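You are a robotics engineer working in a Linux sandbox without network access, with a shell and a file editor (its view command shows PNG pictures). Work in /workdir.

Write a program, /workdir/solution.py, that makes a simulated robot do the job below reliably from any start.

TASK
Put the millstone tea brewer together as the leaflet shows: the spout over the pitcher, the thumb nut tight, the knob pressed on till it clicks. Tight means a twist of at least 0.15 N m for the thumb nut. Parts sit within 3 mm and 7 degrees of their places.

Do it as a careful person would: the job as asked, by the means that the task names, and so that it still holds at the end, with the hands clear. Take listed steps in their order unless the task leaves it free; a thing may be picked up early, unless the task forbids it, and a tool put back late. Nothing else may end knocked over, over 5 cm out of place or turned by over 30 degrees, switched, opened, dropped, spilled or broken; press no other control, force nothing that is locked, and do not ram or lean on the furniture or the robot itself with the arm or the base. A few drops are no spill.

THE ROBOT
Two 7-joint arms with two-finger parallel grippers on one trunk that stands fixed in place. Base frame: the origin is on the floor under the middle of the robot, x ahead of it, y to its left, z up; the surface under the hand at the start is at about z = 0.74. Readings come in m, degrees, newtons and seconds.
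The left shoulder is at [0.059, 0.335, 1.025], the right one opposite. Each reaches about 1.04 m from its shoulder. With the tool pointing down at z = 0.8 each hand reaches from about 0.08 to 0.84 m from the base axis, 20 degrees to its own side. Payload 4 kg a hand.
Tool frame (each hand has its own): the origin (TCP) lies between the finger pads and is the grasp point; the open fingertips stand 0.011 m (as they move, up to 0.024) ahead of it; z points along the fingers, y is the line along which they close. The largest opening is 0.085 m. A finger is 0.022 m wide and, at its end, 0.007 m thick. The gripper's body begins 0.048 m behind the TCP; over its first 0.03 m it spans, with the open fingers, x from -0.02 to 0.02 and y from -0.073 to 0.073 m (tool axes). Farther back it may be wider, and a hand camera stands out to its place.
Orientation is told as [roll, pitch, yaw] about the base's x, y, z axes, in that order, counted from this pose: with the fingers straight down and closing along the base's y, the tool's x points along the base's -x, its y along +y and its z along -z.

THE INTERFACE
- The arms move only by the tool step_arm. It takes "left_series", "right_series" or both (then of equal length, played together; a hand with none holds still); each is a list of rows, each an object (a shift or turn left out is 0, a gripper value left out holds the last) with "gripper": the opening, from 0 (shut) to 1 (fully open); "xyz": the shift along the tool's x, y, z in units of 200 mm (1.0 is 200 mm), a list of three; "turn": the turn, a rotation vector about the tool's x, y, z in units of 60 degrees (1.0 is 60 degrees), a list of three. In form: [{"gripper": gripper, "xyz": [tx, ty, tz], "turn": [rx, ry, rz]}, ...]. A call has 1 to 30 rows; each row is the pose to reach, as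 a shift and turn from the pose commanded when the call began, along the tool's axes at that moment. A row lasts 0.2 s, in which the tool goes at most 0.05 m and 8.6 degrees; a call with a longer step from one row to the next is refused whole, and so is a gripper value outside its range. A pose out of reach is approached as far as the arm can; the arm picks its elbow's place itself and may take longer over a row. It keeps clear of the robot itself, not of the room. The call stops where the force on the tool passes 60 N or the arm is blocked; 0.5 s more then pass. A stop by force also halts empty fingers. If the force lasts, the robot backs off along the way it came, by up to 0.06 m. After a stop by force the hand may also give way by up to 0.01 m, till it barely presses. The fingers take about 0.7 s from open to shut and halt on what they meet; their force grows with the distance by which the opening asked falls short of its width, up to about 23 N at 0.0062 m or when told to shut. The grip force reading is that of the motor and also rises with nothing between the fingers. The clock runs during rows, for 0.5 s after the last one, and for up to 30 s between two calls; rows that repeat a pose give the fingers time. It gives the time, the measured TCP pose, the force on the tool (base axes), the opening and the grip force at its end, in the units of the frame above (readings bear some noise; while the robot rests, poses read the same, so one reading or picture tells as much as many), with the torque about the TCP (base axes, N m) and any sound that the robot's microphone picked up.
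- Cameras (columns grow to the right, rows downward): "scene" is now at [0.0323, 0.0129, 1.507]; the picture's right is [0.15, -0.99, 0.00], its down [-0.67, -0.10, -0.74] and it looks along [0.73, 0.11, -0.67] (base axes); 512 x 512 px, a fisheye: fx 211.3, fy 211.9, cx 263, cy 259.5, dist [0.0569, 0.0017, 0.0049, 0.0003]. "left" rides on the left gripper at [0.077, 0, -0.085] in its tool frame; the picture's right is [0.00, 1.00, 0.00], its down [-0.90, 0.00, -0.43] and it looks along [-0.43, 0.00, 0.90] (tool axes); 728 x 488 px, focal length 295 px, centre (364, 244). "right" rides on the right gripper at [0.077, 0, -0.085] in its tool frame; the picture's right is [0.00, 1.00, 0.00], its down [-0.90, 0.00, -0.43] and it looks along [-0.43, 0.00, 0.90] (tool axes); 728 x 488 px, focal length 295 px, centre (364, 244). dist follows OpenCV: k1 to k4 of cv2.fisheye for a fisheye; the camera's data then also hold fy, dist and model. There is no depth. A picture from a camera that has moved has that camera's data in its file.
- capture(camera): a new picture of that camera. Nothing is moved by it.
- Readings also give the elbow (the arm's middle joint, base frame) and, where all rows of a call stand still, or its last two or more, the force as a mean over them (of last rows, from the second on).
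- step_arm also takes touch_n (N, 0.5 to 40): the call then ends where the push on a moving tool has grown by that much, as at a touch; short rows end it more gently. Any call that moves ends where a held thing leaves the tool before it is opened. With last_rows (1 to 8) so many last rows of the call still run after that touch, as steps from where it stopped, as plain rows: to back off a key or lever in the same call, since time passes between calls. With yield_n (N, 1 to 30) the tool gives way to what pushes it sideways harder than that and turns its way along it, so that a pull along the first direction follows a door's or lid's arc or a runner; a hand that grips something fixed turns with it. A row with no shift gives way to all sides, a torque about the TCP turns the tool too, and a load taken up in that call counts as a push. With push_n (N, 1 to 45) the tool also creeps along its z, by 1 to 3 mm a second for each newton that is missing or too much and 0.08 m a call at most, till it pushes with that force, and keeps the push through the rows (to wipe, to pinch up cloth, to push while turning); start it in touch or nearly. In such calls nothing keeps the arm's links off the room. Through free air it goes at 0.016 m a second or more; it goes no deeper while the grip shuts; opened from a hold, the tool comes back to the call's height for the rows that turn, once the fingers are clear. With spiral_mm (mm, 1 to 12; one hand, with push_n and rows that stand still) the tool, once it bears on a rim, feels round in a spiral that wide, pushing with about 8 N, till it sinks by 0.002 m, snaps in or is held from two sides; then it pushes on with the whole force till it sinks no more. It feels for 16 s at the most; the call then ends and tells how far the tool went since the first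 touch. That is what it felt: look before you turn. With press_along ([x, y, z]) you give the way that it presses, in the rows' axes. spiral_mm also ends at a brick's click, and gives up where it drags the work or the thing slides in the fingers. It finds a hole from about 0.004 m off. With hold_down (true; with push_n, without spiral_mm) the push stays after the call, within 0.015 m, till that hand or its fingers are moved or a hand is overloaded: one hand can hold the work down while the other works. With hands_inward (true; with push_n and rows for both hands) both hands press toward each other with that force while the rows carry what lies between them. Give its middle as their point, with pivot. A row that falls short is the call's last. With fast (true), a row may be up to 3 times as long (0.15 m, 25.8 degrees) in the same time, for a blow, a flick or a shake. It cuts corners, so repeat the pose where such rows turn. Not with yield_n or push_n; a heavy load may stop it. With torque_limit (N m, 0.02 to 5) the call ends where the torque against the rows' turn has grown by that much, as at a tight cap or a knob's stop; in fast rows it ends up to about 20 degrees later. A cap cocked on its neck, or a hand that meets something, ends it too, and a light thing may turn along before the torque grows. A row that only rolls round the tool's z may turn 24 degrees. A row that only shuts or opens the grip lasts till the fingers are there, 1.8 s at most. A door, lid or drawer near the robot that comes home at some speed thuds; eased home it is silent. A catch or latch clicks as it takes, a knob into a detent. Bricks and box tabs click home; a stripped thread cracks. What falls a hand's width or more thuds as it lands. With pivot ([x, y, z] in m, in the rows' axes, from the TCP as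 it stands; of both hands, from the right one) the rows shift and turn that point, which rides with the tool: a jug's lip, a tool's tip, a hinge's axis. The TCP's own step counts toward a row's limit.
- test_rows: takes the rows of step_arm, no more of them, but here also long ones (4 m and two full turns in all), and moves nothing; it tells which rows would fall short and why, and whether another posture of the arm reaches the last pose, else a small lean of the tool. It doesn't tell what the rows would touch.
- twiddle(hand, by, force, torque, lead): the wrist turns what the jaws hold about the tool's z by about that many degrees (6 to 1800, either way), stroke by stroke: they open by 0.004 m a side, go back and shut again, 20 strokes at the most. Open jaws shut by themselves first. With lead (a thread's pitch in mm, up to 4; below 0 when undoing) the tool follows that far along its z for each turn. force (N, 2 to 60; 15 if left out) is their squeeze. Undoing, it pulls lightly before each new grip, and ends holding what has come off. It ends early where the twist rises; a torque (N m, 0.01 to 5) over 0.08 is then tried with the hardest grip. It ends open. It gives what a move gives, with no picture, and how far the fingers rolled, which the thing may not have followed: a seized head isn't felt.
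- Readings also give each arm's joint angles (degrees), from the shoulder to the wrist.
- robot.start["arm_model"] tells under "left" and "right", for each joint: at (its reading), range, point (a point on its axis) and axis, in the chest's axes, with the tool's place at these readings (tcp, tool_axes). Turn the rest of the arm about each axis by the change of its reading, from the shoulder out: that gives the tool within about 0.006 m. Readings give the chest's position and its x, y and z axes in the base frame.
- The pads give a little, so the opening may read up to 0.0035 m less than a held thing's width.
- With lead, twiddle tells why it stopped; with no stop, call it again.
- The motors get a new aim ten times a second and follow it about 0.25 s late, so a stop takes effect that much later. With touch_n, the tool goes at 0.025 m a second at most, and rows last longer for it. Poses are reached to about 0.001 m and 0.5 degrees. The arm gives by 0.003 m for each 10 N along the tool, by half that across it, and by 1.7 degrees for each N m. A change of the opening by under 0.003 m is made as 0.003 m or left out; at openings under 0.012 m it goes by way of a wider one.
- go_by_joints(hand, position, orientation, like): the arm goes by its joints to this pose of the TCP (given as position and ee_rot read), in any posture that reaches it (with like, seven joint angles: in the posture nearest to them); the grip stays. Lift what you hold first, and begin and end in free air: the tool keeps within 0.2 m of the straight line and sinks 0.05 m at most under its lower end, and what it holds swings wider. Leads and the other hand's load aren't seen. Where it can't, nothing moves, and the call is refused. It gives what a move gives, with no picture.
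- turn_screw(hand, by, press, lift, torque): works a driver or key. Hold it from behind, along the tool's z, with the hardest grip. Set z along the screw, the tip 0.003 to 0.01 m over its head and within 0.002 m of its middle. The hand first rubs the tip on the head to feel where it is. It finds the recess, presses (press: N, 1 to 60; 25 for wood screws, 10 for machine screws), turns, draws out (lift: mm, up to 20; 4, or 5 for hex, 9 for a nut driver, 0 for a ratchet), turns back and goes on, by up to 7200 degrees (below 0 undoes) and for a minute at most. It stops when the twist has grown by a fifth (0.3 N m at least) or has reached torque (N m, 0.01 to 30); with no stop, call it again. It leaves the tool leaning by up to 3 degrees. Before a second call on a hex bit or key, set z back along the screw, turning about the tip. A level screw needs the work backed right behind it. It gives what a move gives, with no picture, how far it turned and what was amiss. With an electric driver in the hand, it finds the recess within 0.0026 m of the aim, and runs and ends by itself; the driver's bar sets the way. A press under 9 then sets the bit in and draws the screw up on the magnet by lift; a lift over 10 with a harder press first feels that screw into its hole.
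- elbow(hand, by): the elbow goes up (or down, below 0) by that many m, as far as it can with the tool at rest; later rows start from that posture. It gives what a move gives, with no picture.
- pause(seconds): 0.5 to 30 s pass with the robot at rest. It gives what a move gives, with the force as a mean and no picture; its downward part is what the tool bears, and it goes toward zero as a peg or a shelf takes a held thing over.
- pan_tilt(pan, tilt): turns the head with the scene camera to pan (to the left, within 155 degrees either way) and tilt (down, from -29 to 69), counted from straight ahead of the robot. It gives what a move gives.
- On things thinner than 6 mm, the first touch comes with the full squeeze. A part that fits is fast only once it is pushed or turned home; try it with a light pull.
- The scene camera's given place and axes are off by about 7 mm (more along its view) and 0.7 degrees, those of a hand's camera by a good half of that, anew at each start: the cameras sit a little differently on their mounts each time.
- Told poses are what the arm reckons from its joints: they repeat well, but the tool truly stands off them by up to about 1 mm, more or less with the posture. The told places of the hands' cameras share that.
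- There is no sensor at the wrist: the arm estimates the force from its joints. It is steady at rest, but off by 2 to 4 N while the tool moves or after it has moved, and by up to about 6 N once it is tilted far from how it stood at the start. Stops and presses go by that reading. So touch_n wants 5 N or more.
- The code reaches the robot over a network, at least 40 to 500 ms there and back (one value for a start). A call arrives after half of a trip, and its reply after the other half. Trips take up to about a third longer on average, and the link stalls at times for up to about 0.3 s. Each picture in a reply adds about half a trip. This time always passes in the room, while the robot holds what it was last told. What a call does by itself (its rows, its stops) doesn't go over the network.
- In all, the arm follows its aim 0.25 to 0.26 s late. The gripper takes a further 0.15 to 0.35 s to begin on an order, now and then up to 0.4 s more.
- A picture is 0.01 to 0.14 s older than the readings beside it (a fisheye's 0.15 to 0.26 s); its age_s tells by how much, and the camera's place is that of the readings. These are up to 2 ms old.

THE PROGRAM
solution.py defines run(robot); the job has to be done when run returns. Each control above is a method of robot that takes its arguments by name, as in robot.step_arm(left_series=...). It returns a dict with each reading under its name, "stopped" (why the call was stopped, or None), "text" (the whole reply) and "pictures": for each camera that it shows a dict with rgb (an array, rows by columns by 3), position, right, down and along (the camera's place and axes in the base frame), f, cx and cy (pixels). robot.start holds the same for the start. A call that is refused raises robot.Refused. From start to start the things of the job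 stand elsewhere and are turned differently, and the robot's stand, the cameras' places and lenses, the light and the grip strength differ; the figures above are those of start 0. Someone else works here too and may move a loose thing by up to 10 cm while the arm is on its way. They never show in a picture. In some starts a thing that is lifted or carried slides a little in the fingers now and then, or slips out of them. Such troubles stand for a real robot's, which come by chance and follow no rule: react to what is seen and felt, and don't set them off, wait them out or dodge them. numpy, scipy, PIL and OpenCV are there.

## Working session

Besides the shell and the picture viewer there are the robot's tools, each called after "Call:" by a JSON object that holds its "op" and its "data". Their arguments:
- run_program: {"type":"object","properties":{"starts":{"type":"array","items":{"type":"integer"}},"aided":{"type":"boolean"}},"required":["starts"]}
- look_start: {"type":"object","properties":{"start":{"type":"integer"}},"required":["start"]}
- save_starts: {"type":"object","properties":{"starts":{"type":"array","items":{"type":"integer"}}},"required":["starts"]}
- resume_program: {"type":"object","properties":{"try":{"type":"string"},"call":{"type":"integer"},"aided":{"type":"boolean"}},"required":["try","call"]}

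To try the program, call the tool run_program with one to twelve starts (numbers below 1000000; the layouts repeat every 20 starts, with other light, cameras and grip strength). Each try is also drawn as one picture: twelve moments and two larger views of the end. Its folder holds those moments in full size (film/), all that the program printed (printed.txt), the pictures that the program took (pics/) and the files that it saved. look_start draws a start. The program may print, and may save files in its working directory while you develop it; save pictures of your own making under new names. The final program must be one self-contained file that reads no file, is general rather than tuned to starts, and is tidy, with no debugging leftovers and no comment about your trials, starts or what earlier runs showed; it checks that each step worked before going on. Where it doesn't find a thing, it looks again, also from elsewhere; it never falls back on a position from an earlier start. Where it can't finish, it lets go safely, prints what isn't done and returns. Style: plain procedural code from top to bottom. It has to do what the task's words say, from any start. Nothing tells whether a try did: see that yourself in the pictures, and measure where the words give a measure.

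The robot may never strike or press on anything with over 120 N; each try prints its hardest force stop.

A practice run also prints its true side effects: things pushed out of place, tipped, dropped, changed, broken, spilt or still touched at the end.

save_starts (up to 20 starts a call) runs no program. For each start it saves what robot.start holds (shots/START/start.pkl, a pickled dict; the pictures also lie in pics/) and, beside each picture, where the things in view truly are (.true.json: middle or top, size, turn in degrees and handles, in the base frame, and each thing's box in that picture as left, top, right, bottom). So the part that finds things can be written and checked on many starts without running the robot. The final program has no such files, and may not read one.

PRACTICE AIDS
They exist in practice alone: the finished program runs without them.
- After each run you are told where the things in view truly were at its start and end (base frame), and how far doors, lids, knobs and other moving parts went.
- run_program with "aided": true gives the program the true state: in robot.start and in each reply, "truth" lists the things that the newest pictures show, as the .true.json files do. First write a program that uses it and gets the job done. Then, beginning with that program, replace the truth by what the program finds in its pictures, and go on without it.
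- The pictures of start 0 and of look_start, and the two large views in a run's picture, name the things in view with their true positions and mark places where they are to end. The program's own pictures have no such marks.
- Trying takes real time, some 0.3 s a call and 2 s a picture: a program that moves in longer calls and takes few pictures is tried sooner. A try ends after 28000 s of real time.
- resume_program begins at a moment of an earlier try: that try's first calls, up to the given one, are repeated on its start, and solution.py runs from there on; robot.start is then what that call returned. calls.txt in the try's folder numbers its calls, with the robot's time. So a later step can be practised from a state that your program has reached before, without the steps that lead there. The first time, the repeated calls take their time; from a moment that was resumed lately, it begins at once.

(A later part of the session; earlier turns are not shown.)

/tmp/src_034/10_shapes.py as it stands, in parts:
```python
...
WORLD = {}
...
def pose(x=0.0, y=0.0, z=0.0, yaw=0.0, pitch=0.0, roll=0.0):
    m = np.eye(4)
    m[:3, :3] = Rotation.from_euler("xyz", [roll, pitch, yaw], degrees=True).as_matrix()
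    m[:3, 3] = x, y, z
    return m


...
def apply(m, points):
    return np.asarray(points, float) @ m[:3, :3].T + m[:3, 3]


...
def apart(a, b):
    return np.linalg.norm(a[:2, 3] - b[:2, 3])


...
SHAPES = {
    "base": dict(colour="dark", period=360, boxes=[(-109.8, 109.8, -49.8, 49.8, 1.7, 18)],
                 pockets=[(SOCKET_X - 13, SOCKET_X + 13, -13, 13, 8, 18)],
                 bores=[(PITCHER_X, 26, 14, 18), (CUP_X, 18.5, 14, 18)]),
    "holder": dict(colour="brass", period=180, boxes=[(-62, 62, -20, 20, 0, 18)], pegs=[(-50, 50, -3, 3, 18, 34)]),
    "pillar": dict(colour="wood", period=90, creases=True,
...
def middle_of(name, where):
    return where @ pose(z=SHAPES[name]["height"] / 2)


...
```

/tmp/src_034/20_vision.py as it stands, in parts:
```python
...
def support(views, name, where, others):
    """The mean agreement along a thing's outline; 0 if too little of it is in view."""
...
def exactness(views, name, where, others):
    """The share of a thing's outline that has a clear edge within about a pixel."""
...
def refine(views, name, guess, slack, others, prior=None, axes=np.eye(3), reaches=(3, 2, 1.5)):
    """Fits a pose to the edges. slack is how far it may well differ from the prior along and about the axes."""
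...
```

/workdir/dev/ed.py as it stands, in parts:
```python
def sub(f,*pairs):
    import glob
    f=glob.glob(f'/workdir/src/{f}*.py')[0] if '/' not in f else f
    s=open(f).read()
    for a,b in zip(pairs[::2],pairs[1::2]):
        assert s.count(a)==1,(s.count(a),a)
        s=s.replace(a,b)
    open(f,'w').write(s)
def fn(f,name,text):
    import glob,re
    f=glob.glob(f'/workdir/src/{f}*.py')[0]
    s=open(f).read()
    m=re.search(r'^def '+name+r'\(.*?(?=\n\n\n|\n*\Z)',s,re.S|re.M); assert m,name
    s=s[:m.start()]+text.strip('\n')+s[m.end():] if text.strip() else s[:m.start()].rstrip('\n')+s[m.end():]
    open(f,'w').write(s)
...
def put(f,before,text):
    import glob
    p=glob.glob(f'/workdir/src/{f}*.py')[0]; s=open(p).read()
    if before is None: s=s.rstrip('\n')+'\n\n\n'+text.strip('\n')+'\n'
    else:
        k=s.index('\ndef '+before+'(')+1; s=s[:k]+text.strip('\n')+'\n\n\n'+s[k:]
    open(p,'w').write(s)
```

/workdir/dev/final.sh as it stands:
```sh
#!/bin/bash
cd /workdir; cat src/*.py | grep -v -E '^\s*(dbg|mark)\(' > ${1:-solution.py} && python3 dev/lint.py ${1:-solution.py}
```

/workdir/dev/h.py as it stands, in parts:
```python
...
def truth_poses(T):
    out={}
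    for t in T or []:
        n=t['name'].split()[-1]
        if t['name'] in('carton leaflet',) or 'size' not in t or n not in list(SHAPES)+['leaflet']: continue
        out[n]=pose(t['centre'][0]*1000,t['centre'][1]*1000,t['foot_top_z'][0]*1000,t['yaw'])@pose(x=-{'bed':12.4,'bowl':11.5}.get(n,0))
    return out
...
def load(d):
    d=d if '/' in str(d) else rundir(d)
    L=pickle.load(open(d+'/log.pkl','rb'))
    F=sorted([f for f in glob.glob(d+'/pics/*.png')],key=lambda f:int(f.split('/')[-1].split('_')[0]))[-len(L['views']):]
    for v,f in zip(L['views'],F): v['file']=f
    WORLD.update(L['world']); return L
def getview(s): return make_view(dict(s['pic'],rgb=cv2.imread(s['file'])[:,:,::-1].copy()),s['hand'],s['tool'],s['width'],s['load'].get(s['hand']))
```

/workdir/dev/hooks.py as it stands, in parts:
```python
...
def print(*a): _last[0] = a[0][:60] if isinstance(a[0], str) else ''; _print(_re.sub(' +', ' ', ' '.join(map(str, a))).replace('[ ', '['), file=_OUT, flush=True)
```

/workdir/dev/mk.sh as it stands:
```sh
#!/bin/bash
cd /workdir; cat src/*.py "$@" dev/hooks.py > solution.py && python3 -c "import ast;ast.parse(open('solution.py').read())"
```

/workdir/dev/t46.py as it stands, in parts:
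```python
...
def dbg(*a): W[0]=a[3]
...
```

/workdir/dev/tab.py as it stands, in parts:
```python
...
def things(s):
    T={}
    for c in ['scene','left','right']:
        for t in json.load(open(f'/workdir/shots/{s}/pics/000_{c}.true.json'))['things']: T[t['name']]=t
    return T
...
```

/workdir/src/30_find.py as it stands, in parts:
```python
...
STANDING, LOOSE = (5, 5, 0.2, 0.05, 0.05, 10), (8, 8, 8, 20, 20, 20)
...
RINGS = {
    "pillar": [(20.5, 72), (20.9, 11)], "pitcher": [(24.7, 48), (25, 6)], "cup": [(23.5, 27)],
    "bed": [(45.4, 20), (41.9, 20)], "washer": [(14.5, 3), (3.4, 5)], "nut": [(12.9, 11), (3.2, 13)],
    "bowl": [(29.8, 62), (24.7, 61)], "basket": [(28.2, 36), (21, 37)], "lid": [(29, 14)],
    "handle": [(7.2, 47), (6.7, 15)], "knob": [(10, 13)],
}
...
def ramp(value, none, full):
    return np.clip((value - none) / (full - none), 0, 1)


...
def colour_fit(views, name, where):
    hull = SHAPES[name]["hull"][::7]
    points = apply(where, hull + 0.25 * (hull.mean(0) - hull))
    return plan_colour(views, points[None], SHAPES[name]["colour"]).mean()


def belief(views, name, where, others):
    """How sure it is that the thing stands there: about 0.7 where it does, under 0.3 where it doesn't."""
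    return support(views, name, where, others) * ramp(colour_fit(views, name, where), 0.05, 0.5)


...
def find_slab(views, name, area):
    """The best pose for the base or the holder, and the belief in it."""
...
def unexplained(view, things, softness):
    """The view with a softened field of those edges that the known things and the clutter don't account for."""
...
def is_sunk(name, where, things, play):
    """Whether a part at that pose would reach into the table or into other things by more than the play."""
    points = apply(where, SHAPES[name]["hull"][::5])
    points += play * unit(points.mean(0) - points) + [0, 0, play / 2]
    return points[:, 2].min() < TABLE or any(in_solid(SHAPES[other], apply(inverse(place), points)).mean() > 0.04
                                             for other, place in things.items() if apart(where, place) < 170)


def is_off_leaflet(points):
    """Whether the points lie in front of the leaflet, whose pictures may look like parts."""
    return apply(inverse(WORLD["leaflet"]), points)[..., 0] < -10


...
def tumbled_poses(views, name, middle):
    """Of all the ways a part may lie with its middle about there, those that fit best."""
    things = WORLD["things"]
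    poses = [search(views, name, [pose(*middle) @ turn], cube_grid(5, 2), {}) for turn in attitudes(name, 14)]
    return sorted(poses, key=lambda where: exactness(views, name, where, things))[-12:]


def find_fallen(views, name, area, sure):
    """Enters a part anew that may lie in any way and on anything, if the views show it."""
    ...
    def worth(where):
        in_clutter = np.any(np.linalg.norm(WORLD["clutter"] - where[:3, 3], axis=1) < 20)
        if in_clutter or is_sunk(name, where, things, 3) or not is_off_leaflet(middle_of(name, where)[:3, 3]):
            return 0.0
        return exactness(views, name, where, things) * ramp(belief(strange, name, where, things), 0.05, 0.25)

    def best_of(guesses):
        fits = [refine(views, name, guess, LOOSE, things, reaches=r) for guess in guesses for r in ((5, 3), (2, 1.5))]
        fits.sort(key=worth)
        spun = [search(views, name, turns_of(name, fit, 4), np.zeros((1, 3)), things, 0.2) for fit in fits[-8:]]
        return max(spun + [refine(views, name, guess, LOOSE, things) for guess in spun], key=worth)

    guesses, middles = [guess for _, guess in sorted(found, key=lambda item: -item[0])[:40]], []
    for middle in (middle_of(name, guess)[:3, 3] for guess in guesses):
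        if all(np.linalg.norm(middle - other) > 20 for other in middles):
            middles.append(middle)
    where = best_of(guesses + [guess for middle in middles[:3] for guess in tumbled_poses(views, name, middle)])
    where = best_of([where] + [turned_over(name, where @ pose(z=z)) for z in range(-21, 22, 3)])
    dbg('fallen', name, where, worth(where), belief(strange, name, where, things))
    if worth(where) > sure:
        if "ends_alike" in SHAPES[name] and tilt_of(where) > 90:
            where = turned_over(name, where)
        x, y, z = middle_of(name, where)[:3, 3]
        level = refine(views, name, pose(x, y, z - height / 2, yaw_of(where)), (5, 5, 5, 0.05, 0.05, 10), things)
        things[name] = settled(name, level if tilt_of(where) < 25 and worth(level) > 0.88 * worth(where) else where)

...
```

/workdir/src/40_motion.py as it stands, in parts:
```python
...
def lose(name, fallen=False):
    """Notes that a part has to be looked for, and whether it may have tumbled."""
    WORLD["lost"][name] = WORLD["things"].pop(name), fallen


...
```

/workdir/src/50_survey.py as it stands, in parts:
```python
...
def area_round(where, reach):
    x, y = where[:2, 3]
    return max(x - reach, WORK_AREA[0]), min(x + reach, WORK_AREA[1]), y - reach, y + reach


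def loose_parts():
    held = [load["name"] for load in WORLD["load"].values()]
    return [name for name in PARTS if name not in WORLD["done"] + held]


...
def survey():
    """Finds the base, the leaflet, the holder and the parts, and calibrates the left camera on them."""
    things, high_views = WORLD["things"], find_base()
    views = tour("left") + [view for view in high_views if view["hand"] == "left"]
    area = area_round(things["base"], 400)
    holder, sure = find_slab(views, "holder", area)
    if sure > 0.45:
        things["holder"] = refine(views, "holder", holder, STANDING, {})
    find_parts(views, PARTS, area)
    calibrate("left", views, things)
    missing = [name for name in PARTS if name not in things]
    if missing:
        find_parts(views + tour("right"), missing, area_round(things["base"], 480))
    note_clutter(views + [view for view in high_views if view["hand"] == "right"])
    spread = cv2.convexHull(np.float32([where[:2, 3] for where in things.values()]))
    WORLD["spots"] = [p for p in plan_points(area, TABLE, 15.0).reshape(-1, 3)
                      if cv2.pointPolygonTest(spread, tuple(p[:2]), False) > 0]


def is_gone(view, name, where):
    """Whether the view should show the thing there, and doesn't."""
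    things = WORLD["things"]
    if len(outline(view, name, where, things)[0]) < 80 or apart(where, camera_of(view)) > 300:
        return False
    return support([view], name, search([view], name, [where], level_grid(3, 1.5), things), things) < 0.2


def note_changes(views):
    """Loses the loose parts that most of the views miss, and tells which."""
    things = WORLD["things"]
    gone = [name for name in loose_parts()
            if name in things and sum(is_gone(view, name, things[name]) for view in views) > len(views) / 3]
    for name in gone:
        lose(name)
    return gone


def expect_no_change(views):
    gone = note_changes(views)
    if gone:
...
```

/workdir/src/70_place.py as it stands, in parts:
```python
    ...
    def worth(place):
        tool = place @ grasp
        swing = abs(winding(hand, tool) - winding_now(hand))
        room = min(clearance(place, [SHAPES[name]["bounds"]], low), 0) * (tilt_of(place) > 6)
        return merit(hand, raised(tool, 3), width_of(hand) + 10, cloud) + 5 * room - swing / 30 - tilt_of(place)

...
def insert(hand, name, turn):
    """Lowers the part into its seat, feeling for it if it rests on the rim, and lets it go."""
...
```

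```bash
cd /workdir && cat /tmp/a.txt /tmp/b.txt | grep -c " ok "; grep -h BAD /tmp/a.txt /tmp/b.txt | sort -n | head -4; pkill -f t46.py; cat > dev/t50.py <<'E'
exec(open('/workdir/dev/h.py').read())
C=pickle.load(open('/tmp/cases.pkl','rb')); ims=[]
for k in eval(sys.argv[1]):
    d,i,n=C[k]; L=load(d); S=L['views'][i:i+4]
    WORLD.update(things=dict(S[-1]['things']),mount=S[-1]['mount'],done=S[-1]['done']); views=[getview(s) for s in S]; things=WORLD['things']
    t=[t for s in S for t in s['truth'] if t['name'].endswith(n)][-1]; c=1000*np.array(t['centre']); print(k,n,c,t['tilt'],'clutter',np.linalg.norm(WORLD['clutter']-c,axis=1).min().round(),note_changes(views),[(o,round(apart(w,pose(*c)))) for o,w in things.items() if apart(w,pose(*c))<90])
    strange=[unexplained(view, things, max(1.2, RINGS[n][0][0] / 14)) for view in views]
    F=[refine(views,n,g,LOOSE,things,reaches=(5,3,2)) for g in tumbled_poses(views,n,c)]
    F.sort(key=lambda w:-exactness(views,n,w,things))
    for w in F[:2]: dbg(w,'exact',exactness(views,n,w,things),'supp',support(views,n,w,things),'strange',support(strange,n,w,things),'col',colour_fit(views,n,w),'sunk',is_sunk(n,w,things,3))
    find_fallen(views,n,area_round(pose(*c),34),0.25)
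E
python3 dev/t50.py '[24,33,39]'
```

```text
38
24 023_start12 194 knob BAD e999 t 180  w0.03 off0 36s
26 023_start12 245 handle BAD e999 t 89  w0.19 off143 55s
33 023_start3 192 basket BAD e999 t 78  w0.17 off57 182s
38 023_start7 44 pitcher BAD e291 t 28 47 w0.34 off78 322s
24 knob [315. 136. 750.] 180 clutter 358.0 [] []
[315.05 134.84 734.92   7.41   3.73] exact 0.63 supp 0.86 strange 0.75 col 0.96 sunk True
[315.08 134.25 734.96 144.66   5.52] exact 0.62 supp 0.85 strange 0.75 col 0.96 sunk True
fallen knob [315.59 135.24 761.17 -39.35 179.09] 0.68 0.7
33 basket [394. 186. 766.] 78 clutter 287.0 [] [('holder', 68), ('pillar', 80), ('bed', 80), ('washer', 80), ('nut', 81), ('bowl', 80)]
[390.36 169.98 759.99 173.82  73.38] exact 0.42 supp 0.45 strange 0.2 col 0.91 sunk False
[ 388.9   165.28  763.09 -168.65   84.44] exact 0.34 supp 0.36 strange 0.17 col 0.93 sunk False
fallen basket [389.65 167.57 761.37 170.93  78.65] 0.38 0.21
39 pitcher [288. 308. 771.] 28 clutter 186.0 [] [('holder', 44), ('bed', 88)]
[278.59 303.33 751.54 103.75  27.46] exact 0.49 supp 0.72 strange 0.43 col 0.97 sunk True
[278.49 303.18 751.25 141.59  27.58] exact 0.49 supp 0.72 strange 0.43 col 0.97 sunk True
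fallen pitcher [ 300.03  313.57  808.81 -107.74  160.76] 0.23 0.23
```

```bash
cd /workdir && python3 - <<'E'
import sys; sys.path.insert(0,'dev')
from ed import *
sub('30','''        if in_clutter or is_sunk(name, where, things, 3) or not is_off_leaflet(middle_of(name, where)[:3, 3]):
            return 0.0
        return exactness(views, name, where, things) * ramp(belief(strange, name, where, things), 0.05, 0.25)
''','''        if in_clutter or not is_off_leaflet(middle_of(name, where)[:3, 3]):
            return 0.0
        trust = 1 - 0.3 * sum(is_sunk(name, where, things, play) for play in (3, 6, 8))
        return trust * exactness(views, name, where, things) * ramp(belief(strange, name, where, things), 0.05, 0.25)
''','''-item[0])[:40]], []''','''-item[0])], []''','''    for middle in (middle_of(name, guess)[:3, 3] for guess in guesses):
        if all(''','''    for middle in (middle_of(name, guess)[:3, 3] for guess in guesses):
        if len(middles) < 10 and all(''','''    where = best_of(guesses + [guess for middle in middles[:3] for guess in tumbled_poses(views, name, middle)])
''','''    where = best_of(guesses[:40] + tumbled_poses(views, name, middles[0]))
    for middle in middles[1:]:
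        if worth(where) < 0.45:
            where = max(where, best_of(tumbled_poses(views, name, middle)), key=worth)
''')
E
timeout 560 python3 dev/t46.py '[24,39]' & timeout 560 python3 dev/t46.py '[33,38]'; wait
```

```text
24 023_start12 194 knob ok e1 t 180 180 w0.68 off0 66s
33 023_start3 192 basket ok e1 t 78 78 w0.33 off57 193s
39 023_start7 68 pitcher BAD e999 t 28  w0.21 off25 234s
   TOP [0.237, 0.217, 0.216, 0.193] [(0, 0.237, array([-6.,  4., 10.]), 45)]
38 023_start7 44 pitcher BAD e999 t 28  w0.16 off78 230s
   TOP [0.211, 0.178, 0.177, 0.132] [(0, 0.211, array([-6.,  0., 15.]), 45)]
```

```bash
cd /workdir && cat > /tmp/q.py <<'E'
exec(open('/workdir/dev/h.py').read())
C=pickle.load(open('/tmp/cases.pkl','rb'))
d,i,n=C[39]; L=load(d); S=L['views'][i:i+4]
WORLD.update(things=dict(S[-1]['things']),mount=S[-1]['mount'],done=S[-1]['done']); views=[getview(s) for s in S]; things=WORLD['things']
T=truth_poses(S[0]['truth'])
for o in ('holder','bed','washer'): dbg(o,things.get(o),T.get(o))
c=np.array([288,308,771.])
F=[refine(views,n,g,LOOSE,things,reaches=(5,3,2)) for g in tumbled_poses(views,n,c)]
w=max(F,key=lambda w:exactness(views,n,w,things)); dbg(w,[is_sunk(n,w,things,p) for p in (3,6,8)],apply(w,SHAPES[n]['hull'])[:,2].min(), middle_of(n,w)[:3,3])
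for o in things: 
    if is_sunk(n,w,{o:things[o]},3): print(o)
E
python3 /tmp/q.py
```

```text
holder [300.67 265.79 740.03  92.93   0.01] [269. 245. 740. -61.   0.]
bed [291.43 396.27 740.13  90.5    0.03] [291.  396.6 740.   90.    0. ]
washer None [249. 281. 766.  84.   0.]
[278.59 303.33 751.54 103.75  27.46] [True, True, True] 741.4 [288.43 308.4  772.84]
holder
```

```bash
cd /workdir && python3 - <<'E'
import sys; sys.path.insert(0,'dev')
from ed import *
put('50','survey','''
def find_holder(views, area):
    holder, sure = find_slab(views, "holder", area)
    if sure > 0.45:
        WORLD["things"]["holder"] = refine(views, "holder", holder, STANDING, {})
''')
sub('50','''    holder, sure = find_slab(views, "holder", area)
    if sure > 0.45:
        things["holder"] = refine(views, "holder", holder, STANDING, {})
''','''    find_holder(views, area)
''')
fn('50','note_changes','''
def note_changes(views):
    """Loses the loose parts that most of the views miss, and tells which. The holder is found anew at once."""
    things = WORLD["things"]
    gone = [name for name in loose_parts() + ["holder"]
            if name in things and sum(is_gone(view, name, things[name]) for view in views) > len(views) / 3]
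    if "holder" in gone:
        find_holder(views, area_round(things[gone.pop()], 200))
    for name in gone:
        lose(name)
    return gone
''')
E
timeout 560 python3 dev/t46.py '[39]' & timeout 560 python3 dev/t46.py '[38]'; wait; dev/final.sh
```

```text
38 023_start7 44 pitcher ok e1 t 28 28 w0.50 off78 112s
39 023_start7 68 pitcher ok e1 t 28 28 w0.52 off25 122s
unused set()
1991 lines
```

```bash
cd /workdir && cp solution.py /tmp/final_036.py && rm -rf /tmp/src_036 && cp -r src /tmp/src_036 && dev/mk.sh dev/drop_main.py
```

```text
(no output)
```

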